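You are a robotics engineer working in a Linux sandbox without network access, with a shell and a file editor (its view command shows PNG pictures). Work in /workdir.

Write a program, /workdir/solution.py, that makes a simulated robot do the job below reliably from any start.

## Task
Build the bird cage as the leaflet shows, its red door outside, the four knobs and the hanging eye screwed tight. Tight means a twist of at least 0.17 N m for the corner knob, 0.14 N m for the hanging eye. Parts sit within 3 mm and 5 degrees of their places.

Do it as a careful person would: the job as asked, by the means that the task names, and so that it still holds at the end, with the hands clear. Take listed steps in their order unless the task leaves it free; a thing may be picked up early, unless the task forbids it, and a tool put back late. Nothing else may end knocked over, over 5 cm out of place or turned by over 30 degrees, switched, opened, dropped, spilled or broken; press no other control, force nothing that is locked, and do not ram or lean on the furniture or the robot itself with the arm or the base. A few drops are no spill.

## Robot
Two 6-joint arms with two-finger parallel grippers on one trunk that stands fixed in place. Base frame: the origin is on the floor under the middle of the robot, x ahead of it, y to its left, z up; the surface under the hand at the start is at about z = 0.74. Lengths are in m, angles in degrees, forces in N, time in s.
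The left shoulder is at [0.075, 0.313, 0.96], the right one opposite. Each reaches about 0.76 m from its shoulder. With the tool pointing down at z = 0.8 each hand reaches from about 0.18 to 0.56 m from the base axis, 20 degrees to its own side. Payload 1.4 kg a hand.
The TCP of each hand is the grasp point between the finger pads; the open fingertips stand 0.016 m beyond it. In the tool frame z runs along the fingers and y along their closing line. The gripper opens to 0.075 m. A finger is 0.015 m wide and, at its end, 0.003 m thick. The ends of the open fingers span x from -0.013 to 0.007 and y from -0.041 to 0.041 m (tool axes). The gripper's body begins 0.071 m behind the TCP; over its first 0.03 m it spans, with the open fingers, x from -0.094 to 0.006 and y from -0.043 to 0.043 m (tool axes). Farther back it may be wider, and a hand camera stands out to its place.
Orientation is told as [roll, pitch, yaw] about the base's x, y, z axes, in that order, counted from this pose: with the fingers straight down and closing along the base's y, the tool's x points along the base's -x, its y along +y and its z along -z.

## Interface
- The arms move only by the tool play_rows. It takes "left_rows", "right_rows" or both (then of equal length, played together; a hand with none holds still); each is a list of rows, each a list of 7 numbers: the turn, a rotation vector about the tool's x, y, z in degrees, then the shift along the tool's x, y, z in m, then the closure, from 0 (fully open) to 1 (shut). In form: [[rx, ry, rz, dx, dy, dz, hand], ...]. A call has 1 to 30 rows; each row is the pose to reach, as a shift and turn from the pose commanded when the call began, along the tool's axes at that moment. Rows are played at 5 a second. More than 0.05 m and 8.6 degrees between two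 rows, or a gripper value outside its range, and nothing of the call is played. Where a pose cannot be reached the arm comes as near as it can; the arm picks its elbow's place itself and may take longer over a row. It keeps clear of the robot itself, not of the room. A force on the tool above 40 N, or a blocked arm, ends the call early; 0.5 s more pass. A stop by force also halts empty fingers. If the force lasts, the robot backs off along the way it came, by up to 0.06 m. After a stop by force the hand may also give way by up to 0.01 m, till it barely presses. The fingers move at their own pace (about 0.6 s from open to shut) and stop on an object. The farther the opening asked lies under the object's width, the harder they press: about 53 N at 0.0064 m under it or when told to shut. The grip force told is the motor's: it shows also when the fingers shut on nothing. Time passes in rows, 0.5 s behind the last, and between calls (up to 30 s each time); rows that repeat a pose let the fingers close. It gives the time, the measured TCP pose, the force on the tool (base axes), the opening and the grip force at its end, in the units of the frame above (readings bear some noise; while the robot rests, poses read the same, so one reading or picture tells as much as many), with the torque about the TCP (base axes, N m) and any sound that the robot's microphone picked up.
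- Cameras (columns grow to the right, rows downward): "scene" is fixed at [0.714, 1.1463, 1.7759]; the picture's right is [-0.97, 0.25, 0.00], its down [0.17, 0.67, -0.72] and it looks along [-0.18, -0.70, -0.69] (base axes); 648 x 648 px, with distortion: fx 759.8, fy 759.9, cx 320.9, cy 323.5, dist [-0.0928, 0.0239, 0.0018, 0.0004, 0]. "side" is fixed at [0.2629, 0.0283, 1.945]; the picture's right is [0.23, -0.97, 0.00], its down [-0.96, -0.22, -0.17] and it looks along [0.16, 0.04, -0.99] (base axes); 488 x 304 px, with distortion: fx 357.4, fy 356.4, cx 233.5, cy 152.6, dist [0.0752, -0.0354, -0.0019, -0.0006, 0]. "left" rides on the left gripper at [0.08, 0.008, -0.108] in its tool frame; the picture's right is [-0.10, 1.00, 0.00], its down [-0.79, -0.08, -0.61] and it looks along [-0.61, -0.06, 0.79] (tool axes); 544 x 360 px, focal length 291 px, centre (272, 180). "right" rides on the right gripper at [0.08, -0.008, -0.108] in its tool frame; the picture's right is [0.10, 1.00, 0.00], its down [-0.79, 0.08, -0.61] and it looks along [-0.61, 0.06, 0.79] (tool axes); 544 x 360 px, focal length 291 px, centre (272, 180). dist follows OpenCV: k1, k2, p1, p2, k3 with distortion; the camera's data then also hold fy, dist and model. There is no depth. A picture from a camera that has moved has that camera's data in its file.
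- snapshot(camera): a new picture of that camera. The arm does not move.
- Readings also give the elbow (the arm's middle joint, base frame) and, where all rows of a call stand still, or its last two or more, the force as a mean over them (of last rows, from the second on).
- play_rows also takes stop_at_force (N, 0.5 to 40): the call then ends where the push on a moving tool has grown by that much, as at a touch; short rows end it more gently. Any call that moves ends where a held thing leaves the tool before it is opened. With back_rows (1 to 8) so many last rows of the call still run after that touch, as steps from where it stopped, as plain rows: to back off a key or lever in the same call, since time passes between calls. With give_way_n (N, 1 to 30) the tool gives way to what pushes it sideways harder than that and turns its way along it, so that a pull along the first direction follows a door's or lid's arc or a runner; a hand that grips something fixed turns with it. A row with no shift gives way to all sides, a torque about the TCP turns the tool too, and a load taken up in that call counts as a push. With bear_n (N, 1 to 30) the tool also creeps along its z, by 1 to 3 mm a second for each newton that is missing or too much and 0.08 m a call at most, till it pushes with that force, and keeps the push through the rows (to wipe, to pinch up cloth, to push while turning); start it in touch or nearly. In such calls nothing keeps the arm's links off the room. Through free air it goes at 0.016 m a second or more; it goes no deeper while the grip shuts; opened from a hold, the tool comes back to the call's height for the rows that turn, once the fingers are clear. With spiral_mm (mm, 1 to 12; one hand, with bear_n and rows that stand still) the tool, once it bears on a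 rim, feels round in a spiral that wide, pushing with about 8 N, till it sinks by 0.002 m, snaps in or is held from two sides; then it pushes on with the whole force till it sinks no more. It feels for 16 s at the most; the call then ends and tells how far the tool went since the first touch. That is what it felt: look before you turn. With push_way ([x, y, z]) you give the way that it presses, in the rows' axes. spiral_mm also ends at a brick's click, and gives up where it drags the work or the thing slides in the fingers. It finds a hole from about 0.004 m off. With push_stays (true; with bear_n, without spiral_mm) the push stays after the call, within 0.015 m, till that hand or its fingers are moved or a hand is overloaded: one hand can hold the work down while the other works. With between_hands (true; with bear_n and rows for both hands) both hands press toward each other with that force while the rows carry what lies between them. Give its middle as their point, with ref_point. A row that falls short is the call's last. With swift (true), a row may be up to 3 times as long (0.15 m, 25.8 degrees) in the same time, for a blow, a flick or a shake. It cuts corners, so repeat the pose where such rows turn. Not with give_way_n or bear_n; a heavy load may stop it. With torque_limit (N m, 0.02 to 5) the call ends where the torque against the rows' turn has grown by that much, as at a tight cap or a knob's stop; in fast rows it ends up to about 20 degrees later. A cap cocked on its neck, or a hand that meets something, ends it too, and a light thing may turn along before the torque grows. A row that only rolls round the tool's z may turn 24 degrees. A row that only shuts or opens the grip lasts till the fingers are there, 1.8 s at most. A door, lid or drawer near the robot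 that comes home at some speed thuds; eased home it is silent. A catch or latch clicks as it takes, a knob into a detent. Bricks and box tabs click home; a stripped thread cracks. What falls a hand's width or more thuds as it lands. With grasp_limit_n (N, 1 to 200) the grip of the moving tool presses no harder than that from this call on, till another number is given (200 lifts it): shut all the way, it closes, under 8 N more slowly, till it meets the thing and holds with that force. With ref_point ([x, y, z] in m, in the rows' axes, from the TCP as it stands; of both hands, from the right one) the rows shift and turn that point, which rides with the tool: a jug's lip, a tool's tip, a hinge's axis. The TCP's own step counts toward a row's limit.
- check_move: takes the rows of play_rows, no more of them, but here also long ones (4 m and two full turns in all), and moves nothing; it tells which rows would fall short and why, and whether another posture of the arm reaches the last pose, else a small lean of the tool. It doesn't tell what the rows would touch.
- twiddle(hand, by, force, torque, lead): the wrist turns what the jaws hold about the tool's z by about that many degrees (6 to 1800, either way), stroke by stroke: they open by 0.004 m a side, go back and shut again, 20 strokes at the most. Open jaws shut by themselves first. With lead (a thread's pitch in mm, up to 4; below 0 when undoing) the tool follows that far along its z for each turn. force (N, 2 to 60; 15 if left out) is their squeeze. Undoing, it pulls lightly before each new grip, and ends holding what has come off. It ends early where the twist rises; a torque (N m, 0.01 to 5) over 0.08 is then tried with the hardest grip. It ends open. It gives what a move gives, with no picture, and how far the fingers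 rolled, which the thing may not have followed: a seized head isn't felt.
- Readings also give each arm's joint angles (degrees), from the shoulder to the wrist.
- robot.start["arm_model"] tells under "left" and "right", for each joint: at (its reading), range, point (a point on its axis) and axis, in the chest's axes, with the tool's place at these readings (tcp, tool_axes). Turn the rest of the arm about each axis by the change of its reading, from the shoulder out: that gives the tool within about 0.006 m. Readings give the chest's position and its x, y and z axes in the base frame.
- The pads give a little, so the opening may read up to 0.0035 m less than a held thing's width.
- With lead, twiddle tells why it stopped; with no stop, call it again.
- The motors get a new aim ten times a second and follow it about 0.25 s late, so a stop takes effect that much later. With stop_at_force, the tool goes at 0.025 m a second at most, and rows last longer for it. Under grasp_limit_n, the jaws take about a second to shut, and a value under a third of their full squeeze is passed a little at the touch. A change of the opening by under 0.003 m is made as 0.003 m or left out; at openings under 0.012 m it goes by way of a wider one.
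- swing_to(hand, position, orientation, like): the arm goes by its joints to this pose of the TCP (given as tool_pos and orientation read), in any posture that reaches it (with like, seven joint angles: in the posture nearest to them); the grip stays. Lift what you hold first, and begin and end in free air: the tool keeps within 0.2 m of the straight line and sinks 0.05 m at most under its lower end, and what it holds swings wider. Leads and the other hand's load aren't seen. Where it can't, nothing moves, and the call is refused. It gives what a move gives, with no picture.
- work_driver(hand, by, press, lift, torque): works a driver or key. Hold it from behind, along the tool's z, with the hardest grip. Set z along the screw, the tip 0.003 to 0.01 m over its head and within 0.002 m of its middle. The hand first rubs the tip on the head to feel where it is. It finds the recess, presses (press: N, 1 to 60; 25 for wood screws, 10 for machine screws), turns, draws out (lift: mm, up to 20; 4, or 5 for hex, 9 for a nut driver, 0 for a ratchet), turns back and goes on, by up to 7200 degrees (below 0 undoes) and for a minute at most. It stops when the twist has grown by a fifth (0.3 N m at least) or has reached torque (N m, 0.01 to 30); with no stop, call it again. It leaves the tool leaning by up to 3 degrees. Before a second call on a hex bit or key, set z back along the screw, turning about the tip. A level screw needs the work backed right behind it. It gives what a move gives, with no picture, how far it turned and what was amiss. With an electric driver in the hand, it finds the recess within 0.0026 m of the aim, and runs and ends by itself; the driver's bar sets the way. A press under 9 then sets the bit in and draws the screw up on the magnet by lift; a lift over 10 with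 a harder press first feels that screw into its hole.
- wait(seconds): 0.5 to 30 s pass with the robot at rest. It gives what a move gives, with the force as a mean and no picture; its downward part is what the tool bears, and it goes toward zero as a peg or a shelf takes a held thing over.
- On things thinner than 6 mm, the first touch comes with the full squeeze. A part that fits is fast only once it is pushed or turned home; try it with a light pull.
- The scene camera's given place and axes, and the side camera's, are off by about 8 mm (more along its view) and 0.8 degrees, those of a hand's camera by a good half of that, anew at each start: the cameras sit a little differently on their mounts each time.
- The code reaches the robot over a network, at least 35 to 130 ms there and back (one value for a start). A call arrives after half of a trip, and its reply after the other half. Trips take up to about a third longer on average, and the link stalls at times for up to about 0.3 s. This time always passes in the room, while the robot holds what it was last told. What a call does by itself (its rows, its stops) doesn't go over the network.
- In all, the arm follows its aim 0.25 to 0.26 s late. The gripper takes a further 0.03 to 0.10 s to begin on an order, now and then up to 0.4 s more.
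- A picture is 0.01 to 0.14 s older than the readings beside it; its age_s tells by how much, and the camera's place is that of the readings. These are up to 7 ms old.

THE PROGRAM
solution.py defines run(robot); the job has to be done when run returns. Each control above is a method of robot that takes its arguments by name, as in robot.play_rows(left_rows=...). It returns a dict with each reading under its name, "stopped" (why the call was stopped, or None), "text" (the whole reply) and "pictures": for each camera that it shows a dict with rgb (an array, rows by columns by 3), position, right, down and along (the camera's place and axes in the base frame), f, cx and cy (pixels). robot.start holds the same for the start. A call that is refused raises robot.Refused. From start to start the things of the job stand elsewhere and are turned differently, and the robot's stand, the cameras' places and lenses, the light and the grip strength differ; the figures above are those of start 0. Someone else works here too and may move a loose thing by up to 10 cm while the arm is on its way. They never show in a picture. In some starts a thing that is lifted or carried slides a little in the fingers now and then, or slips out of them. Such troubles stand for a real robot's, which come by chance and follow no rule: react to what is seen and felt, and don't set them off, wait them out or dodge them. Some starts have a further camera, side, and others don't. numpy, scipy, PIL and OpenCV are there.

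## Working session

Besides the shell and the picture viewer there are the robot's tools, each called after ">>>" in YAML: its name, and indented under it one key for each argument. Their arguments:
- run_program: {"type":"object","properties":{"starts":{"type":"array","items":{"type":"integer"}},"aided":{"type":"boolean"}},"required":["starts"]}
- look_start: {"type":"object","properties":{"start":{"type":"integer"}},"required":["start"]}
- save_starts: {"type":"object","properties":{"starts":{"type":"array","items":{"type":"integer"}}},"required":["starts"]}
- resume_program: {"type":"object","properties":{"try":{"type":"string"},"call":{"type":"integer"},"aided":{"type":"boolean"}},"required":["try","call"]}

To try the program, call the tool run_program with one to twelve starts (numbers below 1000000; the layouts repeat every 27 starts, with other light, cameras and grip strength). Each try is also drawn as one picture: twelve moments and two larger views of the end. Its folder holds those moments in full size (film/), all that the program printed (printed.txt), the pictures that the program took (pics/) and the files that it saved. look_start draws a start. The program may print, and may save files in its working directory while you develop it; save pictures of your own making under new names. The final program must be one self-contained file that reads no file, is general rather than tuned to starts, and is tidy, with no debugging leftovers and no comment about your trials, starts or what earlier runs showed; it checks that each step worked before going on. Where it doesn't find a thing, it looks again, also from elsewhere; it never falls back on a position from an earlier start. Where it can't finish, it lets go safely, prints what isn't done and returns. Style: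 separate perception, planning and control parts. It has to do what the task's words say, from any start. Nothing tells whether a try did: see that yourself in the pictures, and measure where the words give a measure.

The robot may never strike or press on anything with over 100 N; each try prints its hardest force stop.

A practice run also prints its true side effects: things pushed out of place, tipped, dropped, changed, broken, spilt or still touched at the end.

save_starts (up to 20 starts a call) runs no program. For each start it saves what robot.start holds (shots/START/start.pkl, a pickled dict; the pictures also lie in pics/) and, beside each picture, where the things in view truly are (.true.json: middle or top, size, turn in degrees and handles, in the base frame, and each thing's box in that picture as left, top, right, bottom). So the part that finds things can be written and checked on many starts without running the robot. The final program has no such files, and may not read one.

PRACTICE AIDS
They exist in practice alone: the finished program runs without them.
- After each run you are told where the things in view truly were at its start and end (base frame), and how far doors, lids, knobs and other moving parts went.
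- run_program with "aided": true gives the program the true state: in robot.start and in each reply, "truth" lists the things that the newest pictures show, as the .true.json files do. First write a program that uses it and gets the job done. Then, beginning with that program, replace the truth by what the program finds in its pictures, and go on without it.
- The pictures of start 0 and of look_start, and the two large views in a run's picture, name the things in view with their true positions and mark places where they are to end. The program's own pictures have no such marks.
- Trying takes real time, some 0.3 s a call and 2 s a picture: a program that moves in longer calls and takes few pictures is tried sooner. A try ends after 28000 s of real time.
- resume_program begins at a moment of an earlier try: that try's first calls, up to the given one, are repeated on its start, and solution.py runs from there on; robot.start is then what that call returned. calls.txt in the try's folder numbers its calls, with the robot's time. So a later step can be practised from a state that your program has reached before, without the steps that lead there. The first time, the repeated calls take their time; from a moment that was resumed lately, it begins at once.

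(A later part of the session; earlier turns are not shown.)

```bash
cd /workdir; cat src/k_fit.py src/l_job.py
```

```text
# ---------------------------------------------------------------------------- control: putting in and screwing on

class Fitter(Worker):
    """Puts the parts into their seats, and screws them tight."""

    def mind_cage(self, supports):
        """Has the fixed camera look for the cage if a hand's picture that should show it does not."""
        base = self.things["base"]
        seen = [supports[one] for one in self.world.family(base) if one in supports and one.kind.radius > 0.06]
        if seen and max(seen) < 1.3 * SUPPORTED and np.mean(seen) < SUPPORTED:
            self.confirm("scene", base)
            raise Trouble("the cage does not show where it was thought to be")

    def watch(self, thing, target, poses):
        """Sends the free hand to where its camera best shows a held thing and what it goes into."""
        hand, idle = thing.parent.hand, other(thing.parent.hand)
        space = self.planner.space(arm=hand, poses=self.tools[hand].arm.inverse(np.array(poses)))
        for distances in ((0.12, 0.26 + thing.kind.radius), (0.25, 0.45)):
            q, cameras = self.planner.views(idle, thing.pose()[:3, 3], distances, space, 6000, 200)
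            if len(q) > 5:
                break
        chosen = self.world.rng.permutation(len(q))[:30]
        doubts = [self.world.foresee(idle, q[i], cameras[i], thing, self.world.family(target)) for i in chosen]
        log("views", len(q), np.sort(doubts)[:5] * 1000)
        for i in chosen[np.argsort(doubts)[:3]]:
            corners = self.planner.path(idle, q[i])
            if corners is not None:
                self.rig.travel(idle, corners)
                return

    def locate(self, thing, target, poses):
        """Looks from side to side until it is known well enough where a held part is over its target."""
        hand = thing.parent.hand
        for _ in range(3):
            self.watch(thing, target, poses)
            self.mind_cage(self.regard(other(hand), thing))
            self.regard(hand, thing)
            log("  doubt", round(self.world.doubt(thing, target) * 1000, 2))
            if self.world.doubt(thing, target) < 0.0007:
                break

    def insert(self, thing, target, seat, way):
        """Lowers a held part into a seat on a target, probing round the seat if it does not go in at once, and leaves it there."""
        tool, hand, mouth = thing.parent, thing.parent.hand, way.mouth
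        trim, probe = 0.8 * self.rig.sag(hand), np.zeros(3)

        def goal(height, share=0.0):
            return target.pose() @ pose(height * EZ + share * way.aside + probe) @ seat @ inv(thing.local)

        def offset():
            return gap(inv(target.pose()) @ thing.pose(), seat)

        def height():
            tool.strain(0.3 * DEG)
            self.jostle()
            thing.loosen(spread((0.5, 0.1, 0.5), 1), thing.grasp.centre)
            for camera in (other(hand), hand):
                self.regard(camera, thing)
            log("  seen", mm(offset()))
            return offset()[2]

        self.make_room(hand, [goal(way.thread), goal(mouth)])
        poses = [goal(z) for z in np.linspace(way.thread, mouth + way.headroom, 5)]
        self.watch(thing, target, poses)
        self.mind_cage(self.regard(other(hand), thing))
        log("top", mm(offset()), trim / DEG)
        for attempt in range(9):
            above = mouth + 0.04 * thing.kind.radius + (0.0045 if attempt else 0.008)
            probe[:] = rot_z(2.4 * attempt) @ EX * 0.0007 * math.sqrt(max(attempt - 1, 0))
            self.rig.swoop(hand, goal(mouth + HEADROOM, 0.6), goal(above, 0.3), goal(above, 0.3), trim)
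            trim += self.rig.miss(hand, goal(above, 0.3), 0.005) / (1.3 + attempt / 2)
            log("hover", mm(offset()))
            if attempt % 3 == 0:
                self.locate(thing, target, poses)
            else:
                self.regard(other(hand), thing)
            log("  seen", mm(offset()))
            self.rig.swoop(hand, goal(mouth + HEADROOM, 0.3), goal(mouth + 0.005), goal(mouth - 0.006), trim)
            log("down", mm(offset()))
            if height() < max(mouth - 0.003, (mouth + way.thread) / 2):
                break
            tool.strain(0.3 * DEG)
        else:
            raise Trouble(f"the {thing.name} does not go in")
        for beyond in (0.002, 0.008):
            self.rig.glide(hand, goal(way.thread - beyond), 0.008, trim)
            log("bottom", mm(offset()), self.rig.reply[f"{hand}_contact_force"])
            if height() < way.thread + min(0.015, (mouth - way.thread) / 2):
                break
        thing.attach(target)
        self.let_go(hand, thing.grasp.opening)
        self.judge(thing, pose(way.thread * EZ) @ seat)
        log("  left", mm(offset()), tru(self, thing))

    def judge(self, thing, seat):
        """Learns from both hands' pictures whether a part that has been let go has sunk to its seat or has stuck where it was."""
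        self.jostle()
        pictures = [self.look(hand, [one for one in self.world.known() if one is not thing]) for hand in HANDS]
        saved, outcomes = self.world.belief.save(), []
        for local in [seat] + [thing.local] * int(gap(thing.local, seat)[2] > 0.002):
            self.world.belief.restore(saved)
            thing.reset(thing.parent, local, spread((0.7, 0.7, 0.8 if thing.kind.swings else 0.4), (0.6, 0.6, 1.5)))
            supports = [support for picture in pictures for support in self.world.observe(picture, [thing]).values()]
            outcomes.append((sum(supports), max(supports, default=1), self.world.belief.save()))
        log("  judge", [np.round(one[:2], 2) for one in outcomes])
        _, support, estimate = max(outcomes, key=lambda outcome: outcome[0])
        self.world.belief.restore(estimate)
        if support < 0.7 * SUPPORTED:
            self.world.lose(thing)
            raise Trouble(f"the {thing.name} is not in its seat")

    def seated(self, thing, target, seats, way):
        """Whether a part that no hand holds is down in one of the seats."""
        local = inv(target.pose()) @ thing.pose()
        return not isinstance(thing.parent, Tool) and any(
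            np.linalg.norm(local[:2, 3] - seat[:2, 3]) < 0.004 and local[2, 3] - seat[2, 3] < way.thread + 0.0035
            and tilt_of(local) < (12 if way.thread else 4) * DEG for seat in seats)

    def fit(self, thing, target, seats, way, liking=None):
        """Takes a part to one of the given seats on a target and puts it in."""
        if not self.seated(thing, target, seats, way):
            turns_ = [pose(R=rot_z(k * 15 * DEG)) for k in range(24)] if way.thread else thing.kind.twins[::len(thing.kind.twins) // 8 or 1]
            choices = [seat @ turn for seat in seats for turn in turns_]
            goals = [self.planner.site(thing, target.pose() @ pose(way.thread * EZ) @ seat, way.mouth - way.thread + way.headroom,
                                       target.pose()[:3, :3] @ way.aside) for seat in choices]
            site = self.bring(thing, goals, np.repeat(liking, len(turns_)) if liking else 0.0)
            checkpoint(self, "over")
            self.insert(thing, target, next(seat for seat, goal in zip(choices, goals) if goal is site), way)
            if not self.seated(thing, target, seats, way):
                raise Trouble(f"the {thing.name} is not down in its seat")
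        thing.attach(target)

    def tighten(self, thing, seat):
        """Screws a part that sits on its thread down to its seat, until it twice running takes more than the twist asked."""
        firm, ring = 0, thing.kind is KINDS["eye"]
        for bout in range(9 if ring else 1):
            firm = self.screw(thing, seat, firm, ring and bout > 0 and thing.local[2, 3] - seat[2, 3] < 0.003)
            if firm == 2:
                break
        self.jostle()
        thing.loosen(spread((0.3, 0.3, 1.5), 1))
        for hand in HANDS:
            self.look(hand)
        log("  screwed", firm, mm(gap(thing.local, seat)))
        if firm < 2 or thing.local[2, 3] - seat[2, 3] > 0.0035:
            raise Trouble(f"the {thing.name} does not come tight on its seat")

    def screw(self, thing, seat, firm, by_faces):
        """Turns a part stroke by stroke with one hand, and counts on how many strokes in a row have met the twist asked.

        A ring that runs free is taken by its faces and across its rim in turn; only its faces take a real twist."""
        base, kind, ring = self.things["base"], thing.name.split()[0], thing.kind is KINDS["eye"]
        (hand, grasp), start, swing = self.planner.strokes(thing, base.pose() @ seat, yaw_of(thing.local) if by_faces else None)
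        log("strokes", hand, round(tilt_of(grasp.tool @ pose(R=TOOL_DOWN)) / DEG), start / DEG, swing / DEG)
        tool, trim, idle = self.tools[hand], np.zeros(6), [0.07]

        def place(angle):
            local = pose((*(thing.local[:2, 3] + seat[:2, 3]) / 2, max(thing.local[2, 3], seat[2, 3])), rot_z(angle))
            return base.pose() @ local @ grasp.tool

        def arc(a, b, step):
            return [place(angle) for angle in a + (b - a) * ramped(int(abs(b - a) / step) + 3)]

        def grip_angle():
            """The angle nearest to the stroke's start at which the pads meet the part squarely."""
            if by_faces:
                return start - wrap(start - yaw_of(thing.local), math.pi)
            return start - (start - yaw_of(thing.local) + 12 * DEG) % (math.pi / 2) + 12 * DEG if ring else start

        def reached():
            return start - swing / 2 + wrap(yaw_of(inv(base.pose()) @ tool.pose() @ inv(grasp.tool)) - start + swing / 2)

        self.go_home(other(hand))
        self.approach(thing, hand, lambda: place(grip_angle()), grasp.opening)
        for stroke in range(int(8 * 2 * math.pi / swing)):
            first, force, twist = grip_angle(), SCREW_GRIPS[kind], TWISTS[kind]
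            end, pace = min(start - swing, first - 10 * DEG), (3 if firm or by_faces else 7) * DEG
            stopped = self.rig.stroke(hand, 0, force, arc(first, end, pace), trim, torque_limit=twist) or ""
            torque, across = self.rig.reply[f"{hand}_wrist_torque"][2], ring and (tool.opening > 0.024 or "left the tool" in stopped)
            met = "torque" in stopped or torque > np.median(idle) + 1.3 * twist or bool(across and stopped)
            if stopped and not met or not (across or grasp.fills(tool.opening) or ring and tool.opening > grasp.width):
                self.let_go(hand, grasp.opening)
                raise Trouble(f"the {hand} hand has lost the {thing.name}")
            firm, idle = firm + 1 if met and not across else 0, idle + [torque] * (not met)
            log(" stroke", stroke, round(tool.opening * 1000, 1), round((first - reached()) / DEG), round(torque, 2), firm,
                mm(gap(tool.pose(), place(reached()))), self.rig.reply[f"{hand}_contact_force"])
            if firm == 1:
                self.rig.stroke(hand, 0, force, arc(reached(), max(reached() - 15 * DEG, end - 5 * DEG), 3 * DEG), trim)
                log("   extra", self.rig.reply[f"{hand}_wrist_torque"][2])
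            sunk = PITCH * (first - reached()) / (2 * math.pi)
            thing.local = pose(thing.local[:3, 3] - sunk * EZ, rot_z(reached() + across * math.pi / 2))
            thing.loosen(spread((0.1, 0.1, 0.3), (0.3, 0.3, 15 if met else 5)))
            if firm == 2 or by_faces or ring and met:
                break
            if self.rig.stroke(hand, grasp.opening, 200, arc(reached(), grip_angle(), 8 * DEG), trim):
                raise Trouble(f"the {hand} hand has met something at the {thing.name}")
            trim += 0.3 * self.rig.miss(hand, place(grip_angle()))
            if ring or stroke % 3 == 0:
                self.jostle()
                self.look(hand)
                log("     ", mm(gap(thing.local, seat)))
        self.let_go(hand, grasp.opening)
        self.look(hand)
        return firm


# ---------------------------------------------------------------------------- the job

RANK = {"knob": 1, "short": -3, "cup": 1, "perch": 1}


class Builder(Fitter):
    """Builds the cage in the order of the leaflet."""

    def __init__(self, robot):
        super().__init__(robot)
        self.done = []

    def loose_parts(self):
        parts = [thing for thing in self.world.known() if thing.parent is self.world.room and thing.kind.pinches and thing.name != "base"]
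        return sorted(parts, key=lambda thing: thing.kind.radius)

    def in_the_way(self, spot):
        space = Space([(CAGE, spot)])
        return [thing for thing in self.loose_parts()
                if space.gaps(carried(thing.kind, thing.pose())[None, :, :3], thing.kind.balls[:, 3])[0] < 0.012]

    def choose_spot(self):
        """A place for the cage that both arms reach, with little in the way."""
        x = max(0.40, self.things["table"].pose()[0, 3] - 0.27)
        most = min(self.things["rack"].pose()[1, 3] - 0.265, 0.03)
        return min((flat_pose(x, y, CAGE_YAW) for y in np.linspace(min(most, -0.01), most, 5)),
                   key=lambda T: sum(0.5 + 10 * thing.kind.radius for thing in self.in_the_way(T)) + 20 * abs(T[1, 3]))

    def gather(self):
        """Fetches, as far as it can be done now, the parts that the cage would shut in."""
        for thing in self.loose_parts():
            if abs(thing.middle()[1]) < 0.25 and not self.planner.in_reach(thing, thing.pose()):
                with contextlib.suppress(Trouble):
                    self.persist(self.put_aside, thing, tries=2)

    def clear_spot(self, spot):
        """Takes away what lies where the cage is to stand; the tray goes into the base if there is no other room for it."""
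        for thing in self.in_the_way(spot):
            with contextlib.suppress(Trouble):
                self.persist(self.put_aside, thing, tries=2)
        for thing in self.in_the_way(spot):
            self.persist(self.build_in if thing.name == "tray" else self.put_aside, thing)

    def place_base(self, base, spot):
        """Carries the base to its spot, with a hand on each of two rods."""
        holds, way = self.planner.carriage(base, [spot @ twin for twin in base.kind.twins])
        for hand, grasp in holds:
            self.approach(base, hand, lambda: base.pose() @ grasp.tool, grasp.opening)
        if not all([grasp.fills(self.rig.shut(hand, grasp.force)) for hand, grasp in holds]):
            raise Trouble("a hand missed the base")
        try:
            for start, end in zip((base.pose(), *way[1:-1]), way[1:-1]):
                self.rig.bear(holds, start, end, 0.014)
        finally:
            hand, grasp = holds[0]
            over = self.tools[hand].pose() @ inv(grasp.tool) if self.rig.reply["stopped"] else way[-2]
            base.reset(self.world.room, flat_pose(*over[:2, 3], yaw_of(over)), spread((5, 5, 0.1), (0.05, 0.05, 3)))
            self.rig.bear(holds, over, shifted(base.pose(), -0.002 * EZ), 0.008)
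            for hand, grasp in holds:
                self.rig.open(hand, grasp.opening)
        for hand, grasp in holds:
            self.let_go(hand, grasp.opening)
        for hand in HANDS:
            self.confirm(hand, base)
        base.local = base.kind.nearest_twin(base.local, spot)
        miss = gap(base.pose(), spot)
        log("base", mm(miss), tru(self, base))
        if np.linalg.norm(miss[:2]) > 0.02 or abs(miss[5]) > 8 * DEG:
            raise Trouble("the base has not come to its place")

    def empty_seats(self, thing):
        """The seats for a part's kind that no other part has taken, the farthest from the left arm first."""
        base, kind = self.things["base"], thing.name.split()[0]
        taken = [one.local[:2, 3] for one in self.world.all(kind) if one.parent is base and one is not thing]
        seats = [seat for seat in SEATS[kind] if all(np.linalg.norm(seat[:2, 3] - place) > 0.02 for place in taken)]
        return sorted(seats, key=lambda seat: -np.linalg.norm((base.pose() @ seat)[:2, 3] - (0.06, 0.3)))

    def build_in(self, thing):
        """Fits a part to an empty seat of its kind."""
        kind, seats = thing.name.split()[0], self.empty_seats(thing)
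        self.fit(thing, self.things["doorway" if kind == "door" else "base"], seats, WAYS[kind],
                 [RANK.get(kind, 3) * rank for rank in range(len(seats))])

    def screw_on(self, thing):
        self.build_in(thing)
        seat = min(self.empty_seats(thing), key=lambda seat: np.linalg.norm(seat[:3, 3] - thing.local[:3, 3]))
        self.tighten(thing, seat)

    def park(self, doorway):
        """Lays the doorway on the short panels' empty holders, where it no longer hides the long panel."""
        self.bring(doorway, [Site(self.things["rack"].pose() @ local, 0.03, "rack") for local in SHELF])

    def steps(self):
        """The steps after the base, in their order."""
        every, knobs = self.world.all, sorted(self.world.all("knob"), key=lambda knob: -abs(knob.middle()[1]))
        return ([(self.build_in, thing) for kind in ("tray", "cup", "perch", "post", "short") for thing in every(kind)]
                + [(self.park, self.things["doorway"])]
                + [(self.build_in, self.things[name]) for name in ("long", "doorway", "door", "roof")]
                + [(self.screw_on, thing) for thing in knobs + every("eye")])

    def lay_out(self):
        """Makes room for the cage, and puts its base there."""
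        spot = self.choose_spot()
        self.planner.reserved = [(CAGE, spot)]
        log("site", spot[:2, 3], [t.name for t in self.in_the_way(spot)])
        self.gather()
        self.clear_spot(spot)
        self.persist(self.place_base, self.things["base"], spot)
        self.gather()

    def assemble(self):
        for step, thing in self.steps():
            if (step, thing) not in self.done:
                self.persist(step, thing)
                self.done.append((step, thing))

    def undone(self):
        return [thing.name for step, thing in self.steps() if step != self.park and (step, thing) not in self.done]

    def stand_back(self):
        """Sets down what the hands still hold, and takes them clear of the work."""
        for hand in HANDS:
            thing = self.world.held(hand)
            with contextlib.suppress(Trouble):
                if thing:
                    self.persist(self.put_aside, thing, tries=2)
        for hand in HANDS * 2:
            try:
                self.go_home(hand)
            except Trouble:
                with contextlib.suppress(Trouble):
                    self.withdraw(hand)


def run(robot):
    builder = Builder(robot)
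    try:
        builder.survey(robot.start)
        checkpoint(builder, "survey")
        builder.lay_out()
        builder.assemble()
        print("The cage is built; its knobs and its eye are tight.")
    except Trouble as trouble:
        print(f"Stopped because {trouble}. Not in place or not tight: {', '.join(builder.undone())}.")
    builder.stand_back()
```

```bash
cd /workdir; cat src/f_world.py
```

```text
# ---------------------------------------------------------------------------- perception: the model of the room

STATE_SIZE = 240
ON_TABLE = spread((1, 1, 0.15), (0.05, 0.05, 1))
SUPPORTED, PLAIN = 0.16, 0.33  # shares of a thing's edges that a picture has to show


class Belief:
    """One Gaussian over the errors of all that is estimated: arms, cameras and things."""

    def __init__(self):
        self.cov, self.owners, self.used = np.zeros((STATE_SIZE, STATE_SIZE)), [], 0

    def add(self, owner, covariance):
        span = slice(self.used, self.used + len(covariance))
        self.cov[span, span], self.used = covariance, span.stop
        self.owners.append(owner)
        return span

    def renew(self, span, slopes, noise):
        """Makes a span of the errors a linear function of the present errors, plus noise."""
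        rows = slopes @ self.cov
        self.cov[span], self.cov[:, span] = rows, rows.T
        self.cov[span, span] = rows @ slopes.T + noise

    def save(self):
        """The present estimates, to go back to."""
        holders = self.owners + [owner.arm for owner in self.owners if isinstance(owner, Tool)]
        return self.cov.copy(), [(holder, dict(vars(holder))) for holder in holders]

    def restore(self, saved):
        self.cov = saved[0].copy()
        for holder, values in saved[1]:
            vars(holder).update(values)

    def learn(self, slopes, sharpness, pull):
        """Takes in a measurement of slopes @ errors, given by its information matrix and vector."""
        cross = self.cov @ slopes.T
        gain = np.linalg.inv(np.eye(len(pull)) + sharpness @ slopes @ cross)
        change = cross @ gain @ pull
        self.cov -= cross @ gain @ sharpness @ cross.T
        self.cov = (self.cov + self.cov.T) / 2
        for owner in self.owners:
            owner.correct(change[owner.span])


class Room:
    """The base frame."""

    def pose(self):
        return np.eye(4)

    def slopes(self):
        """How the pose shifts and turns with the belief's errors."""
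        return np.zeros((6, STATE_SIZE))

    def seen_from(self, other):
        """The pose in another frame, and its slopes there."""
        T, F = self.pose(), other.pose()
        return inv(F) @ T, twice(F[:3, :3].T) @ (self.slopes() - lever(T[:3, 3] - F[:3, 3]) @ other.slopes())


class Frame(Room):
    """A frame that rides on a parent, at a pose that is estimated."""

    def __init__(self, belief, parent, local, covariance):
        self.belief, self.parent, self.local = belief, parent, local
        self.span = belief.add(self, covariance)

    def pose(self):
        return self.parent.pose() @ self.local

    def slopes(self):
        R = self.parent.pose()[:3, :3]
        slopes = lever(R @ self.local[:3, 3]) @ self.parent.slopes()
        slopes[:, self.span] += twice(R)
        return slopes

    def correct(self, change):
        self.local = nudge(self.local, change)

    def reset(self, parent, local, covariance):
        self.parent, self.local = parent, local
        self.belief.renew(self.span, np.zeros((6, STATE_SIZE)), covariance)

    def attach(self, parent):
        self.local, slopes = self.seen_from(parent)
        self.parent = parent
        self.belief.renew(self.span, slopes, 0)

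    def loosen(self, covariance, about=(0, 0, 0)):
        """Allows for an unseen move about one of its own points, given along the parent's axes."""
        carry = lever(-self.local[:3, :3] @ about)
        self.belief.cov[self.span, self.span] += carry @ covariance @ carry.T


class Tool(Room):
    """An arm's true tool frame: its joints are off by offsets, drift, sag and backlash, its foot by a pose."""

    DRIFT = np.array([0.05, 0.04, 0.04, 0.05, 0.06, 0.06]) * DEG

    def __init__(self, belief, hand):
        self.belief, self.arm, self.hand = belief, Kinematics(hand), hand
        self.arm.foot = nudge(self.arm.foot, np.array([0, 0, 0, 0.1, -0.9, 0]) * DEG)
        self.errors = np.array([np.zeros(6), np.zeros(6), (0, 0.05, 0.1, 0.35, 1.7, 0), (-0.15, -0.02, 0, 0, -0.05, -0.02)]) * DEG
        sizes = np.concatenate([np.array([0.7, 0.7, 0.7, 3.5, 1.5, 2.7]) * DEG, self.DRIFT,
                                np.array([0, 0.04, 0.1, 0.3, 0.5, 0.3, 0.05, 0.02, 0.02, 0.02, 0.04, 0.03]) * DEG,
                                np.full(3, 0.006), np.array([0.3, 0.5, 0.05]) * DEG])
        root = np.diag(sizes)
        working = self.arm.inverse(pose((0.4, 0.25 * self.arm.side, 0.85), TOOL_DOWN))
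        root[24:27, :6] = -self.arm.jacobian(working)[:3] * sizes[:6]
        self.span = belief.add(self, root @ root.T)
        self.reading, self.lash, self.opening, self.cache = working, np.zeros(6), FULL_OPENING, None

    def read(self, reading, opening, way=()):
        """Takes in new readings of the joints, which got there by the given way."""
        steps = np.diff(np.vstack([self.reading, *way, reading]), axis=0)
        for step in steps[:-1] if len(way) else steps:
            self.lash = np.clip(self.lash + step / (0.3 * DEG), -1, 1)
        kept = math.exp(-np.linalg.norm(steps, axis=1).sum() / (15 * DEG))
        drift = slice(self.span.start + 6, self.span.start + 12)
        self.belief.renew(drift, kept * np.eye(STATE_SIZE)[drift], (1 - kept ** 2) * np.diag(self.DRIFT ** 2))
        self.errors[1] *= kept
        self.reading, self.opening, self.cache = reading, opening, None

    def strain(self, size, lasting=0.0):
        """Allows for the links' bending under a new load or a touch, and for offsets that have been learnt amiss."""
        errors = slice(self.span.start, self.span.start + 12)
        self.belief.cov[errors, errors] += np.diag(np.outer((lasting, size), (0.5, 0.3, 0.3, 0.6, 1, 1)).ravel() ** 2)

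    def state(self):
        if self.cache is None:
            weight = self.arm.weight(self.reading + self.errors[0])
            factors = np.array([np.ones(6), np.ones(6), weight, self.lash])
            q = self.reading + (factors * self.errors).sum(0)
            T, slopes = self.arm.forward(q), np.zeros((6, STATE_SIZE))
            slopes[:, self.span] = np.hstack([np.tile(self.arm.jacobian(q), 4) * factors.ravel(),
                                              lever(T[:3, 3] - self.arm.foot[:3, 3])])
            self.cache = q, T, slopes
        return self.cache

    def joints(self):
        return self.state()[0]

    def pose(self):
        return self.state()[1]

    def slopes(self):
        return self.state()[2]

    def doubt(self):
        """By what angle the tool may be off."""
        return math.sqrt(np.trace(self.slopes()[3:] @ self.belief.cov @ self.slopes()[3:].T))

    def readings_at(self, q, lash=0.0):
        """What the joints read when they truly stand at q."""
        return q - self.errors[0] - self.errors[1] - self.errors[2] * self.arm.weight(q) - self.errors[3] * lash

    def correct(self, change):
        self.errors = self.errors + change[:24].reshape(4, 6)
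        self.arm.foot, self.cache = nudge(self.arm.foot, change[24:]), None


class Thing(Frame):
    """A part of the kit or of the furniture."""

    def __init__(self, belief, parent, name):
        super().__init__(belief, parent, np.eye(4), ON_TABLE)
        self.name, self.kind = name, KINDS[name.split()[0]]
        self.known, self.stands, self.grasp, self.source, self.misses = False, False, None, None, 0

    def middle(self):
        return apply(self.pose(), self.kind.middle)

    def line(self):
        """The thing and those that carry it."""
        return [self] + (self.parent.line() if isinstance(self.parent, Thing) else [])


class World:
    """What is known of the arms, the cameras and the things, and how pictures improve on it."""

    COUNTS = {"cup": 2, "perch": 2, "post": 4, "short": 2, "knob": 4}

    def __init__(self):
        self.belief, self.room, self.rng = Belief(), Room(), np.random.default_rng(1)
        self.tools = {hand: Tool(self.belief, hand) for hand in HANDS}
        self.cameras = {hand: Frame(self.belief, tool, tool.arm.mount, spread((3, 3, 4.5), 0.3)) for hand, tool in self.tools.items()}
        names = [f"{kind} {k + 1}" if kind in self.COUNTS else kind for kind in KINDS for k in range(self.COUNTS.get(kind, 1))]
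        self.things = {name: Thing(self.belief, self.room, name) for name in names}
        # A hand's camera always sees what that hand holds from the same side, and so always with the same error.
        self.guises = {hand: Frame(self.belief, self.room, np.eye(4), ON_TABLE) for hand in HANDS}

    def known(self):
        return [thing for thing in self.things.values() if all(one.known for one in thing.line())]

    def solids(self):
        """The things that are known, and those that are missed where they stood and may still be near."""
        return [thing for thing in self.things.values() if all(one.known or one.stands for one in thing.line())]

    def lose(self, thing):
        thing.known, thing.stands = False, not isinstance(thing.parent, Tool) and (thing.known or thing.stands)
        thing.attach(self.room)

    def family(self, thing):
        """A thing and the parts that are fitted to it."""
        return [thing] + [one for one in self.things.values() if one.known and thing in one.line()[1:]]

    def assembly(self, thing):
        """What a thing looks like with the parts that are fitted to it."""
        family, shape = self.family(thing), Shape()
        for one in family:
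            shape.include(one.kind.shape, inv(thing.pose()) @ one.pose())
        return Kind(shape) if len(family) > 1 else thing.kind

    def all(self, kind):
        return [thing for thing in self.things.values() if thing.kind is KINDS[kind]]

    def held(self, hand):
        return next((thing for thing in self.known() if thing.parent is self.tools[hand]), None)

    def hold(self, thing):
        """The hold that a hand has on a thing, as it now sits in the fingers."""
        return Hold(thing.parent.hand, Grasp(inv(thing.local), thing.grasp.hold, thing.grasp.opening, 0.0))

    def take(self, name, data):
        """Makes a picture of a camera's data, with the robot blanked out."""
        picture = Picture(data)
        if name not in self.cameras:
            self.cameras[name] = Frame(self.belief, self.room, picture.given, spread(9, 0.7))
        picture.name, picture.camera, picture.place = name, self.cameras[name], self.cameras[name].pose()
        self.blank_out(picture, {hand: tool.joints() for hand, tool in self.tools.items()})
        return picture

    def blank_out(self, picture, joints):
        for hand, tool in self.tools.items():
            centres, radii = tool.arm.body(joints[hand], tool.opening)
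            slopes = tool.seen_from(picture.camera)[1][:3]
            doubt = 1.5 * math.sqrt(np.linalg.eigvalsh(slopes @ self.belief.cov @ slopes.T)[-1])
            first = len(tool.arm.balls) if hand == picture.name else 0
            picture.hide(apply(inv(picture.place), centres[0, first:]), 1.2 * radii[first:] + doubt + 0.5 * MM)
        if picture.name in HANDS:
            picture.sight[PALM_ROW:] = 0

    def imagine(self, hand, q, camera):
        """An empty picture, as a hand would take it at the joint angles q."""
        picture = Picture(dict(rgb=np.zeros((360, 544, 3), np.uint8), f=291, cx=272, cy=180, position=camera[:3, 3],
                               right=camera[:3, 0], down=camera[:3, 1], along=camera[:3, 2]))
        picture.name, picture.camera, picture.place = hand, self.cameras[hand], camera
        self.blank_out(picture, {name: q if name == hand else tool.joints() for name, tool in self.tools.items()})
        return picture

    def plainness(self, picture, points):
        """How well a picture shows points: 1 from near, less from afar, 0 if hidden."""
        into = inv(picture.place)
        points = apply(into, points)
        pixels, distance = picture.project(points), np.linalg.norm(points, axis=1)
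        shown = picture.shows(pixels, points[:, 2]) & (np.abs(pixels - picture.centre) < picture.centre - 15).all(1)
        tracer = Tracer(picture, [(thing.kind.shape, into @ thing.pose()) for thing in self.known()])
        shown[shown] = tracer.cast(pixels[shown])[1] > points[shown, 2] - 0.02
        return shown * np.clip((0.6 - distance) / 0.3, 0, 1)

    def foresee(self, hand, q, camera, thing, group):
        """How far off, across its way down, a thing would be known to be after a hand's view of it and a group."""
        picture = self.imagine(hand, q, camera)
        things = self.known()
        placed = [(one.kind.shape, inv(camera) @ one.pose()) for one in things]
        marks = Marks(picture, placed, [i for i, one in enumerate(things) if one is thing or one in group])
        marks.offsets, marks.fits = np.zeros((len(marks.pixel), 1)), 0.6 * marks.due(slice(None))[:, None] ** 2
        T, error = inv(camera) @ thing.pose(), np.zeros((6, 6))
        for rows in map(np.flatnonzero, (marks.body == things.index(thing), marks.body != things.index(thing))):
            weak = np.linalg.inv(spread(10, 5))
            seen = marks.settle(rows, marks.slopes(rows, T[:3, 3]), np.zeros(6), weak, np.zeros(6), (0.8,)).sharpness if len(rows) else 0
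            error += np.linalg.inv(seen + weak) + self.floor(picture, T)
        turn = twice(camera[:3, :3])
        return self.doubt(thing, group[0], np.linalg.inv(turn @ error @ turn.T))

    def doubt(self, thing, target, gained=0):
        """How far a thing's lower corners may be off, across their way down to a target, with some more information."""
        slopes = twice(target.pose()[:3, :3]) @ thing.seen_from(target)[1]
        after = np.linalg.inv(np.linalg.inv(slopes @ self.belief.cov @ slopes.T + spread(0.1, 0.05)) + gained)
        ends = [lever(thing.pose()[:3, :3] @ (corner * (1, 1, 0)))[:2] for corner in (thing.kind.shape.lo, thing.kind.shape.hi)]
        return math.sqrt(np.mean([np.trace(end @ after @ end.T) for end in ends]))

    def sight_fingers(self, hand, data):
        """Learns from the outline of a hand's open fingers how its camera sits on it."""
        picture, tool = Picture(data), self.tools[hand]
        T, slopes = tool.seen_from(self.cameras[hand])
        guess, evidence = fit_body(lambda U: FingerMarks(picture, U, tool.opening), T, slopes @ self.belief.cov @ slopes.T,
                                   36, self.rng)
        if evidence.support > 0.45:
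            self.take_in(T, slopes, guess, evidence, spread(0.15, 0.15))
        return evidence.support

    def take_in(self, T, slopes, guess, evidence, floor):
        """Takes in the evidence of edges that were sought round a guess, trusting it less where it surprises."""
        expected = slopes @ self.belief.cov @ slopes.T
        pull = evidence.pull - evidence.sharpness @ gap(T, guess)
        move = expected @ np.linalg.solve(np.eye(6) + evidence.sharpness @ (expected + floor), pull)
        surprise = move @ np.linalg.solve(expected + 1e-12 * np.eye(6), move)
        soften = np.linalg.inv(np.eye(6) + evidence.sharpness @ (floor + max(surprise / 16 - 1, 0) * expected))
        self.belief.learn(slopes, soften @ evidence.sharpness, soften @ pull)

    def apparent(self, picture, thing):
        """The frame in which a thing appears to a picture's camera."""
        return self.guises[picture.name] if thing.parent is self.tools.get(picture.name) else thing

    def placed(self, picture, things):
        into = inv(picture.camera.pose())
        return [(thing.kind.shape, into @ self.apparent(picture, thing).pose()) for thing in things]

    def blur(self, marks, rows, slopes, origin):
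        """By how many pixels marks may be off."""
        rates = marks.slopes(rows, origin)
        return math.sqrt(np.mean(rates @ (slopes @ self.belief.cov @ slopes.T) * rates) * 6)

    def observe(self, picture, only=None):
        """Fits the known things to a picture; gives the support that each thing in view finds there."""
        things, supports, leaders = self.known(), {}, set()
        frames = [self.apparent(picture, thing) for thing in things]
        pending = [i for i, thing in enumerate(things) if only is None or thing in only]
        while pending:
            placed = self.placed(picture, things)
            marks = Marks(picture, placed, pending)
            rows = {i: np.flatnonzero(marks.body == i) for i in pending}
            pending = [i for i in pending if len(rows[i]) >= 10]
            blurs = {i: self.blur(marks, rows[i], frames[i].seen_from(picture.camera)[1], placed[i][1][:3, 3]) for i in pending}
            done = sorted((i for i in pending if blurs[i] < 1.6), key=lambda i: -len(rows[i]))
            if done:
                marks.search(4, 3)
                for i in done:
                    supports[things[i]] = self.refine(marks, rows[i], frames[i], placed[i][1])
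            elif pending:
                lead = min(pending, key=lambda i: blurs[i] / len(rows[i]) ** 2)
                into = twice(inv(picture.camera.pose())[:3, :3] @ things[lead].pose()[:3, :3])
                group = [i for i in pending if i == lead or lead not in leaders and self.blur(
                    marks, rows[i], into @ frames[i].seen_from(frames[lead])[1], placed[i][1][:3, 3]) < min(3, blurs[lead] / 2)]
                support = self.lock(picture, frames[lead], placed, group, blurs[lead])
                leaders.add(lead)
                if len(group) == 1:
                    supports[things[lead]], done = support, [lead]
            pending = [i for i in pending if i not in done]
        picture.place = picture.camera.pose()
        return supports

    def retry(self, picture, things, widen):
        """Fits things to a picture anew with more room for error, and keeps the outcome if they then fit much better."""
        before, saved = sum(picture.supports.get(thing, 0) for thing in things), self.belief.save()
        widen()
        supports = self.observe(picture, things)
        log("   retry", len(things), things[0].name, round(before, 2), round(sum(supports.values()), 2))
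        if sum(supports.values()) > 1.2 * before + 0.08:
            picture.supports |= supports
        else:
            self.belief.restore(saved)
            picture.place = picture.camera.pose()

    def profile(self, pictures, thing, axis, shifts):
        """For each of some shifts of a thing along one of its axes, the share of the edges across that axis that pictures show."""
        things, counts = self.known(), np.array([[0.0], [3.0]])
        for picture in pictures:
            placed = self.placed(picture, things)
            marks = Marks(picture, placed, [things.index(one) for one in self.family(thing)], 2.5)
            counts = counts + marks.sweep(placed[things.index(thing)][1][:3, :3] @ axis, shifts, self.rng)
        self.counts = counts  # dev
        return counts[0] / counts[1]

    def floor(self, picture, T):
        """The part of a fit's error that more edges do not lessen."""
        distance, ray = max(np.linalg.norm(T[:3, 3]), 0.1), np.append(T[:3, 3], np.zeros(3))
        return spread(0.05 + 0.12 * distance / picture.f / MM, 0.05) + 0.002 ** 2 * np.outer(ray, ray)

    def refine(self, marks, rows, thing, guess):
        T, slopes = thing.seen_from(marks.picture.camera)
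        mean, precision = gap(T, guess), np.linalg.inv(slopes @ self.belief.cov @ slopes.T + self.floor(marks.picture, T))
        evidence = marks.settle(rows, marks.slopes(rows, guess[:3, 3]), mean, precision, mean, (2, 1.4, 1, 0.8, 0.8))
        if evidence.support > SUPPORTED:
            self.take_in(T, slopes, guess, evidence, self.floor(marks.picture, T))
        return evidence.support

    def lock(self, picture, thing, placed, group, blur):
        """Seeks a thing whose place is in doubt, together with those that are well known relative to it."""
        T, slopes = thing.seen_from(picture.camera)

        def make_marks(U):
            carry = U @ inv(T)
            return Marks(picture, [(shape, carry @ V if i in group else V) for i, (shape, V) in enumerate(placed)], group)

        floor = self.floor(picture, T) * (1 if len(group) == 1 else 9)
        guess, evidence = fit_body(make_marks, T, slopes @ self.belief.cov @ slopes.T + floor, min(3.5 * blur, 60), self.rng)
        if evidence and evidence.support > SUPPORTED:
            self.take_in(T, slopes, guess, evidence, floor)
        return evidence.support if evidence else 0.0

    def grip(self, thing, hold):
        """Notes that a hand has shut on a thing, which the pads have then squared and centred."""
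        tool, grasp = self.tools[hold.hand], hold.grasp
        if not isinstance(thing.parent, Tool):
            thing.source = thing.pose()
        thing.attach(tool)
        thing.grasp = grasp
        tool.strain(0.2 * DEG)
        thing.loosen(spread((0.7, 2, 0.7), (3, 1.5, 3)), grasp.centre)
        guise, axes = self.guises[hold.hand], twice(thing.local[:3, :3].T @ self.cameras[hold.hand].local[:3, :3])
        guise.reset(thing, np.eye(4), 0)
        guise.loosen(axes @ spread((0.15, 0.2, 1.5), (0.8, 0.8, 0.15)) @ axes.T, grasp.centre)
        if grasp.flat is None:
            thing.loosen(spread(2, (4, 4, 12)), grasp.centre)
            return
        centre, across = apply(thing.local, grasp.centre), thing.local[:3, :3] @ grasp.across
        slopes = np.zeros((3, STATE_SIZE))
        slopes[:, thing.span] = np.vstack([lever(centre - thing.local[:3, 3])[1], lever(across)[[0, 2]] * (0, 0, 0, 1, 1, 1)])
        sharpness = np.diag(np.array([0.4 * MM, *[(1 if grasp.flat else 3) * DEG] * 2]) ** -2)
        self.belief.learn(slopes, sharpness, -sharpness @ (centre[1], across[0], across[2]))

    def expect(self, thing, parent, local, covariance):
        """Takes in that a thing must be near a pose in another frame."""
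        T, slopes = thing.seen_from(parent)
        sharpness = np.linalg.inv(covariance)
        self.belief.learn(slopes, sharpness, sharpness @ gap(local, T))
```

```bash
cd /workdir; sed -n 1,330p src/h_plan.py
```

```text
# ---------------------------------------------------------------------------- planning

SWEEP = np.array([0.45, 0.45, 0.35, 0.25, 0.2, 0.12])  # how far the hand goes per radian of each joint
MARGIN, ELBOW_ROOM, STANDOFF, FAR = 0.014, 0.01, 0.05, 0.05
NO_LOAD, BULKY = np.zeros((0, 4)), 100  # a load is a list of balls


class Trouble(Exception):
    """A step did not go as it should."""


class NoWay(Trouble):
    """No chain of holds takes a thing to its place."""


def other(hand):
    return HANDS[hand == "left"]


def travel(a, b):
    return np.linalg.norm((a - b) * SWEEP, axis=-1)


def carried(kind, T):
    """The balls that enclose a part at the pose T."""
    return np.column_stack([apply(T, kind.balls[:, :3]), kind.balls[:, 3]])


def lowest(poses, balls):
    """How far down balls reach that ride on each of some poses."""
    return functools.reduce(np.minimum, (poses[..., 2, :] @ (*ball[:3], 1) - ball[3] for ball in balls))


def backed(tool, distance):
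    return tool @ pose(-distance * EZ)


def line(start, end, count):
    """Poses that go evenly from one to another."""
    return np.array([nudge(start, gap(end, start) * share) for share in np.linspace(0, 1, count)])


def slid(kind, T, point, shift):
    """The pose that a part on the table slides to from T when one of its points is taken along by a shift."""
    for step in [shift / 6] * 6:
        x, y, _ = point - apply(T, kind.middle)
        T = shifted(turned(T, rot_z((x * step[1] - y * step[0]) / (x * x + y * y + 0.3 * kind.radius ** 2)), point), step)
        point = point + step
    return T


class Space:
    """The solids, and the balls of an arm, that something has to keep clear of."""

    def __init__(self, placed, centres=np.zeros((0, 3)), radii=np.zeros(0)):
        self.placed, self.centres, self.radii, self.tried = placed, centres, radii, {}
        corners = np.array([apply(T, (s.lo + s.hi + CORNERS * (s.hi - s.lo)) / 2) for s, T in placed]).reshape(-1, 8, 3)
        self.lo, self.hi, self.into = corners.min(1), corners.max(1), [inv(T) for _, T in placed]

    def gaps(self, centres, radii, far=FAR):
        """For each row of balls the least gap, as far as it is under the given distance."""
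        points, radii = centres.reshape(-1, 3), np.tile(radii, len(centres))
        least, reach = np.full(len(points), far), radii[:, None] + far
        lo, hi = points - reach, points + reach
        for i in np.flatnonzero(((self.lo < hi.max(0)) & (self.hi > lo.min(0))).all(1)):
            near = np.flatnonzero(((lo < self.hi[i]) & (hi > self.lo[i])).all(1))
            if len(near):
                least[near] = np.minimum(least[near], self.placed[i][0].distance(apply(self.into[i], points[near])) - radii[near])
        if len(self.centres):
            near = np.flatnonzero(((lo < self.centres.max(0) + 0.05) & (hi > self.centres.min(0) - 0.05)).all(1))
            least[near] = np.minimum(least[near], (cdist(points[near], self.centres) - self.radii).min(1) - radii[near])
        return least.reshape(len(centres), -1).min(1)

    def clearance(self, arm, q, opening, load=NO_LOAD, far=FAR, own=True):
        """For rows of joint angles, how far an arm and its load are from the rest and from each other."""
        centres, radii = arm.body(q, opening, load)
        links, hand = np.flatnonzero(arm.link < 3), np.r_[len(arm.link) - 9, len(radii) - len(load):len(radii):5]
        apart = np.linalg.norm(centres[:, links, None] - centres[:, None, hand], axis=3) - radii[links, None] - radii[hand]
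        return np.minimum(self.gaps(centres, radii, far), apart.min((1, 2)) if own else far)


# A place for a part, how far above and beside it the part is free, and the pose that it topples into from there.
Site = collections.namedtuple("Site", "pose lift kind aside rest", defaults=(0.0, None))


class Planner:
    """Finds free paths, and chains of holds that take a part from where it is to where it should be."""

    def __init__(self, world):
        self.world, self.rng, self.surveyed, self.reserved = world, np.random.default_rng(2), False, []
        self.tried = collections.defaultdict(list)

    def space(self, without=(), arm=None, poses=None):
        """All that is known but some things, and with one of the arms, as it stands or at given joint angles."""
        holders = (self.world.room, self.world.tools.get(arm))
        placed = [(thing.kind.shape, thing.pose()) for thing in self.world.solids()
                  if thing.line()[-1].parent in holders and not any(one in without for one in thing.line())]
        placed.append((STAND, np.eye(4)))
        if self.world.things["table"].known:
            placed.append((SURROUNDS, self.world.things["table"].pose()))
        if not self.surveyed:
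            placed.append((UNSEEN, np.eye(4)))
        if arm is None:
            return Space(placed)
        tool = self.world.tools[arm]
        centres, radii = tool.arm.body(tool.joints() if poses is None else poses, tool.opening)
        radii = 1.15 * radii + ELBOW_ROOM * (np.arange(len(radii)) < len(tool.arm.balls))
        return Space(placed, centres.reshape(-1, 3), np.tile(radii, len(centres)))

    def load(self, hand):
        thing = self.world.held(hand)
        return carried(thing.kind, thing.local) if thing else NO_LOAD

    def effort(self, hand, q):
        """A cost that grows toward the joints' limits and is infinite beyond them."""
        room = joint_room(q - self.world.tools[hand].errors[0]) / DEG
        stretch = np.maximum(q[..., 1] - 25 * DEG, 0) / (50 * DEG)
        return np.where(room > 3, 1.5 * np.exp(-(np.maximum(room, 3) - 3) / 5) + stretch, np.inf)

    def path(self, hand, goal):
        """Joint angles between which the arm can go straight to get to the goal, or None."""
        tool, space, load = self.world.tools[hand], self.space(arm=other(hand)), self.load(hand)
        ends = np.array([tool.joints(), goal])
        tight = space.clearance(tool.arm, ends, tool.opening, load)
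        margin = wanted = MARGIN + (0.012 if len(load) > BULKY else 0)

        def free_share(a, b):
            q = np.linspace(a, b, int(travel(a, b) / 0.012) + 2)
            need = np.minimum(wanted, (tight - 0.002 + 0.2 * travel(q[:, None], ends)).min(1))
            for first in range(0, len(q), 8):
                touching = space.clearance(tool.arm, q[first:first + 8], tool.opening, load, wanted + MM) < need[first:first + 8]
                if touching.any():
                    return 0.8 * max(first + touching.argmax() - 1, 0) / len(q)
            return 1.0

        if free_share(*ends) == 1:
            return ends
        for count, wanted in ((250, margin), (200, 0.7 * margin), (400, 0.5 * margin)):
            way = joined(ends, self.waypoints(hand, ends, count), free_share)
            if way is not None:
                return straightened(way, free_share)
        return None

    def waypoints(self, hand, ends, count):
        """Joint angles to try a path through: above and round its ends, and scattered between them."""
        arm = self.world.tools[hand].arm
        steps = [(0, 0, z) for z in (0.06, 0.13, 0.2, 0.3, 0.03)] + [(-0.05, 0, 0.02), (0, 0.06, 0.02), (0, -0.06, 0.02)]
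        near = [shifted(T, step) for step in steps for T in arm.forward(ends)]
        near += [backed(T, distance) for T in arm.forward(ends) for distance in (0.04, 0.09)]
        between = ends[0] + (ends[1] - ends[0]) * self.rng.choice((0, 0.2, 0.4, 0.6, 0.8, 1), (count, 1))
        between += self.rng.uniform(0.1, 1, (count, 1)) * (self.rng.normal(size=(count, 6)) * (15, 12, 14, 16, 14, 18)
                                                           + (0, -20, 0, -14, 0, 0)) * DEG
        nodes = np.vstack([arm.inverse(np.array(near)), between])
        return nodes[np.isfinite(self.effort(hand, nodes))]

    def site(self, thing, T, least=0.03, aside=0.0):
        """A site at the pose T, with the lift that frees the part from what stands round it."""
        balls, lifts = carried(thing.kind, T), np.arange(least, 0.24, 0.01)
        gaps = self.space([thing]).gaps(balls[:, :3] + aside + lifts[:, None, None] * EZ, balls[:, 3], 0.018)
        return Site(T, lifts[np.argmax(gaps - (0.02 if len(balls) > BULKY else 0.12) * lifts)], "seat", aside)

    def reach(self, hand, grasps, sites):
        """The cost of each grasp at each site, as far as the joints and the table allow it."""
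        arm = self.world.tools[hand].arm
        tools = np.array([site.pose for site in sites]) @ np.array([grasp.tool for grasp in grasps])[:, None]
        lifts = np.broadcast_to([site.lift for site in sites], tools.shape[:2])
        balls = np.vstack([arm.balls[arm.link == 6], arm.finger[:2]])
        cost = np.where(lowest(tools, balls) > TABLE_Z, 0.0, np.inf)
        for back, up in ((0, 0), (0, 1), (STANDOFF, 0)):
            open_ = np.isfinite(cost)
            poses = backed(tools[open_], back)
            poses[:, 2, 3] += up * lifts[open_]
            cost[open_] = np.maximum(cost[open_], self.effort(hand, arm.inverse(poses)))
        return cost

    def access(self, space, hold, site):
        """A cost for the tightness of going to a grasp at a site and lifting from it; infinite where it touches."""
        arm, grasp = self.world.tools[hold.hand].arm, hold.grasp
        tool = site.pose @ grasp.tool
        key = hold.hand, grasp.opening, site.lift, tuple(np.rint(tool[:3] * ((40, 40, 40, 700),)).ravel())
        if key not in space.tried:
            near = space.clearance(arm, arm.inverse(line(tool, backed(tool, STANDOFF), 4)), grasp.opening, far=0.015).min()
            if near > 0.002 and site.lift:
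                q = arm.inverse(line(tool, shifted(tool, site.lift * EZ), int(site.lift / 0.025) + 2)[1:])
                near = min(near, space.clearance(arm, q, grasp.width, far=0.015).min())
            space.tried[key] = 1.5 * math.exp(-(near - 0.002) / 0.004) if near > 0.002 else math.inf
        return space.tried[key]

    def passing(self, space, giver, taker, site):
        """Whether one hand can take a part from the other at a site."""
        for mover, still in ((taker, giver), (giver, taker)):
            arm = self.world.tools[still.hand].arm
            centres, radii = arm.body(arm.inverse(site.pose @ still.grasp.tool), still.grasp.width)
            if self.access(Space(space.placed, centres[0], radii * 1.1 + 0.002), mover, site) == math.inf:
                return False
        return True

    def choices(self, grasps, sites):
        """All holds that reach one of the sites, with their costs there."""
        holds, costs = [], []
        for hand in HANDS:
            cost = self.reach(hand, grasps, sites) + np.array([grasp.cost for grasp in grasps])[:, None]
            chosen = np.flatnonzero(np.isfinite(cost).any(1))
            holds += [Hold(hand, grasps[i]) for i in chosen]
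            costs.append(cost[chosen])
        return holds, np.vstack(costs)

    def table(self, holds, sites):
        """The cost of each hold at each site."""
        cost = np.empty((len(holds), len(sites)))
        for hand in {hold.hand for hold in holds} if sites else ():
            rows = [i for i, hold in enumerate(holds) if hold.hand == hand]
            cost[rows] = self.reach(hand, [holds[i].grasp for i in rows], sites)
        return cost

    def staleness(self, thing, holds):
        """A cost for each hold that is like one with which the thing was to be picked up before."""
        return np.array([[sum(2.5 * math.exp(-np.sum(((hold.grasp.tool - old.grasp.tool)[:3] * (1, 1, 1, 30)) ** 2))
                              for old in self.tried[thing] if old.hand == hold.hand)] for hold in holds]).reshape(-1, 1)

    def route(self, thing, goals, liking=0.0, makeshifts=None, most=math.inf):
        """The legs of the cheapest way for a thing to one of the goal sites, each a hold and the site it leads to.

        With makeshifts, a function that makes grasps for a thing as it lies, the way has a single leg."""
        space, start, held = self.space([thing]), self.site(thing, thing.pose()), isinstance(thing.parent, Tool)
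        access = functools.cache(lambda hold, k: self.access(space, hold, goals[k] if k >= 0 else start) if k >= 0 or not held else 0)
        firsts, first_costs = ([self.world.hold(thing)], np.zeros((1, 1))) if held else self.choices(
            makeshifts(thing) if makeshifts else thing.kind.grasps, [start])
        first_costs += self.staleness(thing, firsts)
        totals, best = first_costs + self.table(firsts, goals) + liking, (most, None)
        for i, k in zip(*np.unravel_index(np.argsort(totals, axis=None), totals.shape)):
            if totals[i, k] >= best[0] - 0.2 or len(space.tried) > 4000:
                break
            if access(firsts[i], -1) < math.inf and totals[i, k] + access(firsts[i], -1) + access(firsts[i], k) < best[0]:
                best = totals[i, k] + access(firsts[i], -1) + access(firsts[i], k), [(firsts[i], goals[k])]
        if best[0] > 6 and not makeshifts:
            entries = self.usable(firsts, first_costs, lambda hold, k: access(hold, -1))
            best = min(best, self.relay(thing, space, entries, goals, liking, access), key=lambda option: option[0])
        log("route", thing.name, round(best[0], 1), show(best[1]))
        if best[1] is None:
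            raise NoWay(f"there is no way to bring the {thing.name} to its place")
        self.tried[thing] += [] if held else [best[1][0][0]]
        return best[1]

    def usable(self, holds, costs, access):
        """A varied choice of the holds that are free at a site, with their costs."""
        found, tries = {}, collections.Counter()
        order = np.argsort(costs + self.rng.uniform(0, 2.5, costs.shape), axis=None)
        for i, k in zip(*np.unravel_index(order[:np.isfinite(costs).sum()], costs.shape)):
            hold = holds[i]
            if hold not in found and tries[hold.hand] < 500:
                tries[hold.hand] += 1
                if access(hold, k) < math.inf:
                    found[hold] = costs[i, k] + access(hold, k)
                    tries[hold.hand] += 9
        return found

    def relay(self, thing, space, entries, goals, liking, access):
        """The cost and the legs of the cheapest chain of holds from an entry to a goal, changing on the table or between the hands."""
        if not entries:
            return math.inf, None
        kind, rests = thing.kind, self.resting_sites(thing, thing.kind.stands)
        airs, drops = self.air_sites(thing, space) if kind.radius < 0.15 else [], [self.leaning(thing, site) for site in rests]
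        lasts, last_costs = self.choices(kind.grasps, goals)
        holds = [*entries, *self.usable(lasts, last_costs + liking, access)]
        for sites in [[site for site in rests if abs(site.pose[2, 2] - rest[2, 2]) < 0.1][:20] for rest in kind.stands] + [airs[::40]]:
            spare = self.choices(kind.grasps, sites)[0] if sites else []
            holds += [spare[i] for i in self.rng.permutation(len(spare))[:100]]
        holds = list(dict.fromkeys(holds))
        at_drop, at_rest, in_air, at_goal = (self.table(holds, sites) for sites in (drops, rests, airs, goals))
        n, own = len(holds), np.array([hold.grasp.cost for hold in holds])
        costs = np.full((n + 2, n + 2), np.inf)
        costs[n, :n] = [entries.get(hold, np.inf) + 0.01 for hold in holds]
        free = functools.cache(lambda i, k, letting_go: self.access(space, holds[i], (drops if letting_go else rests)[k]) < 1.2)
        by_table = soft_least(at_drop, at_rest) + 3
        by_air = soft_least(in_air, in_air) + self.hands_apart(holds) + (9 if kind.radius < 0.035 else 3.5)
        at_goal += liking + 0.01
        checked = set()
        for _ in range(1500):
            costs[:n, :n], costs[:n, n + 1] = np.minimum(by_table, by_air) + own, at_goal.min(1)
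            way, legs = shortest(costs, n, n + 1), []
            if way is None:
                break
            last, k = way[-2], at_goal[way[-2]].argmin()
            if (last, k) not in checked:
                for k in np.argsort(at_goal[last])[:8]:
                    at_goal[last, k] += access(holds[last], k) if (last, k) not in checked and at_goal[last, k] < math.inf else 0
                    checked.add((last, k))
                continue
            for i, j in zip(way[1:-2], way[2:-1]):
                links, both, sites = ((by_table, at_drop[i] + at_rest[j], drops) if by_table[i, j] < by_air[i, j]
                                      else (by_air, in_air[i] + in_air[j], airs))
                site = next((sites[m] for m in np.argsort(both)[:min(6, np.isfinite(both).sum())] if (
                    free(i, m, True) and free(j, m, False) if sites is drops else self.passing(space, holds[i], holds[j], sites[m]))), None)
                if site is None:
                    links[i, j] = np.inf
                    links[i] += 0.1
                    links[:, j] += 0.1
                    break
                legs.append((holds[i], site))
            else:
                return costs[way[:-1], way[1:]].sum(), legs + [(holds[last], goals[k])]
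        return math.inf, None

    def carriage(self, thing, goals):
        """A hold for each hand, and the poses through which the two carry a heavy thing level to one of the goals."""
        space, start, kind, options = self.space([thing]), thing.pose(), thing.kind, []
        for goal, lift in itertools.product(goals, (0.035, 0.055, 0.09, 0.13)):
            way = np.array([start, *line(shifted(start, lift * EZ), shifted(goal, lift * EZ), 9), goal])
            gaps = space.gaps(np.array([apply(T, kind.balls[:, :3]) for T in way[1:-1]]), kind.balls[:, 3])
            if gaps.min() < 0.004 or any(option[2][-1] is goal and option[3] > MARGIN for option in options):
                continue
            for (a, left, centres), (b, right, others) in itertools.product(*(self.bearers(hand, thing, way) for hand in HANDS)):
                one, two = left.grasp.centre[:2], right.grasp.centre[:2]
                if np.linalg.norm(one - two) > 0.1 and min(cdist(*pair).min() for pair in zip(centres, others)) > 0.12:
                    cost = a + b + 15 * np.linalg.norm(one + two) + 10 * lift + 8 * math.exp(-gaps.min() / 0.006)
                    options.append((cost, (left, right), [start, way[1], way[-2], goal], gaps.min()))
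        if not options:
            raise NoWay(f"the hands cannot carry the {thing.name} to its place")
        log("carriage", *min(options, key=lambda option: option[0])[::3])
        return min(options, key=lambda option: option[0])[1:3]

    def bearers(self, hand, thing, way):
        """A few holds for each rod with which a hand can follow the base's way; each with its cost and the arm's balls on the way."""
        arm, space, found, tries = self.world.tools[hand].arm, self.space([thing]), [], collections.Counter()
        ends = [(Space(space.placed + [(thing.kind.shape, T)]), Site(T, 0.0, "table")) for T in (way[0], way[-1])]
        costs = self.reach(hand, thing.kind.grasps, [Site(T, 0.0, "air") for T in way]).max(1)
        for i in np.argsort(costs + self.rng.uniform(0, 0.5, len(costs)))[:np.isfinite(costs).sum()]:
```

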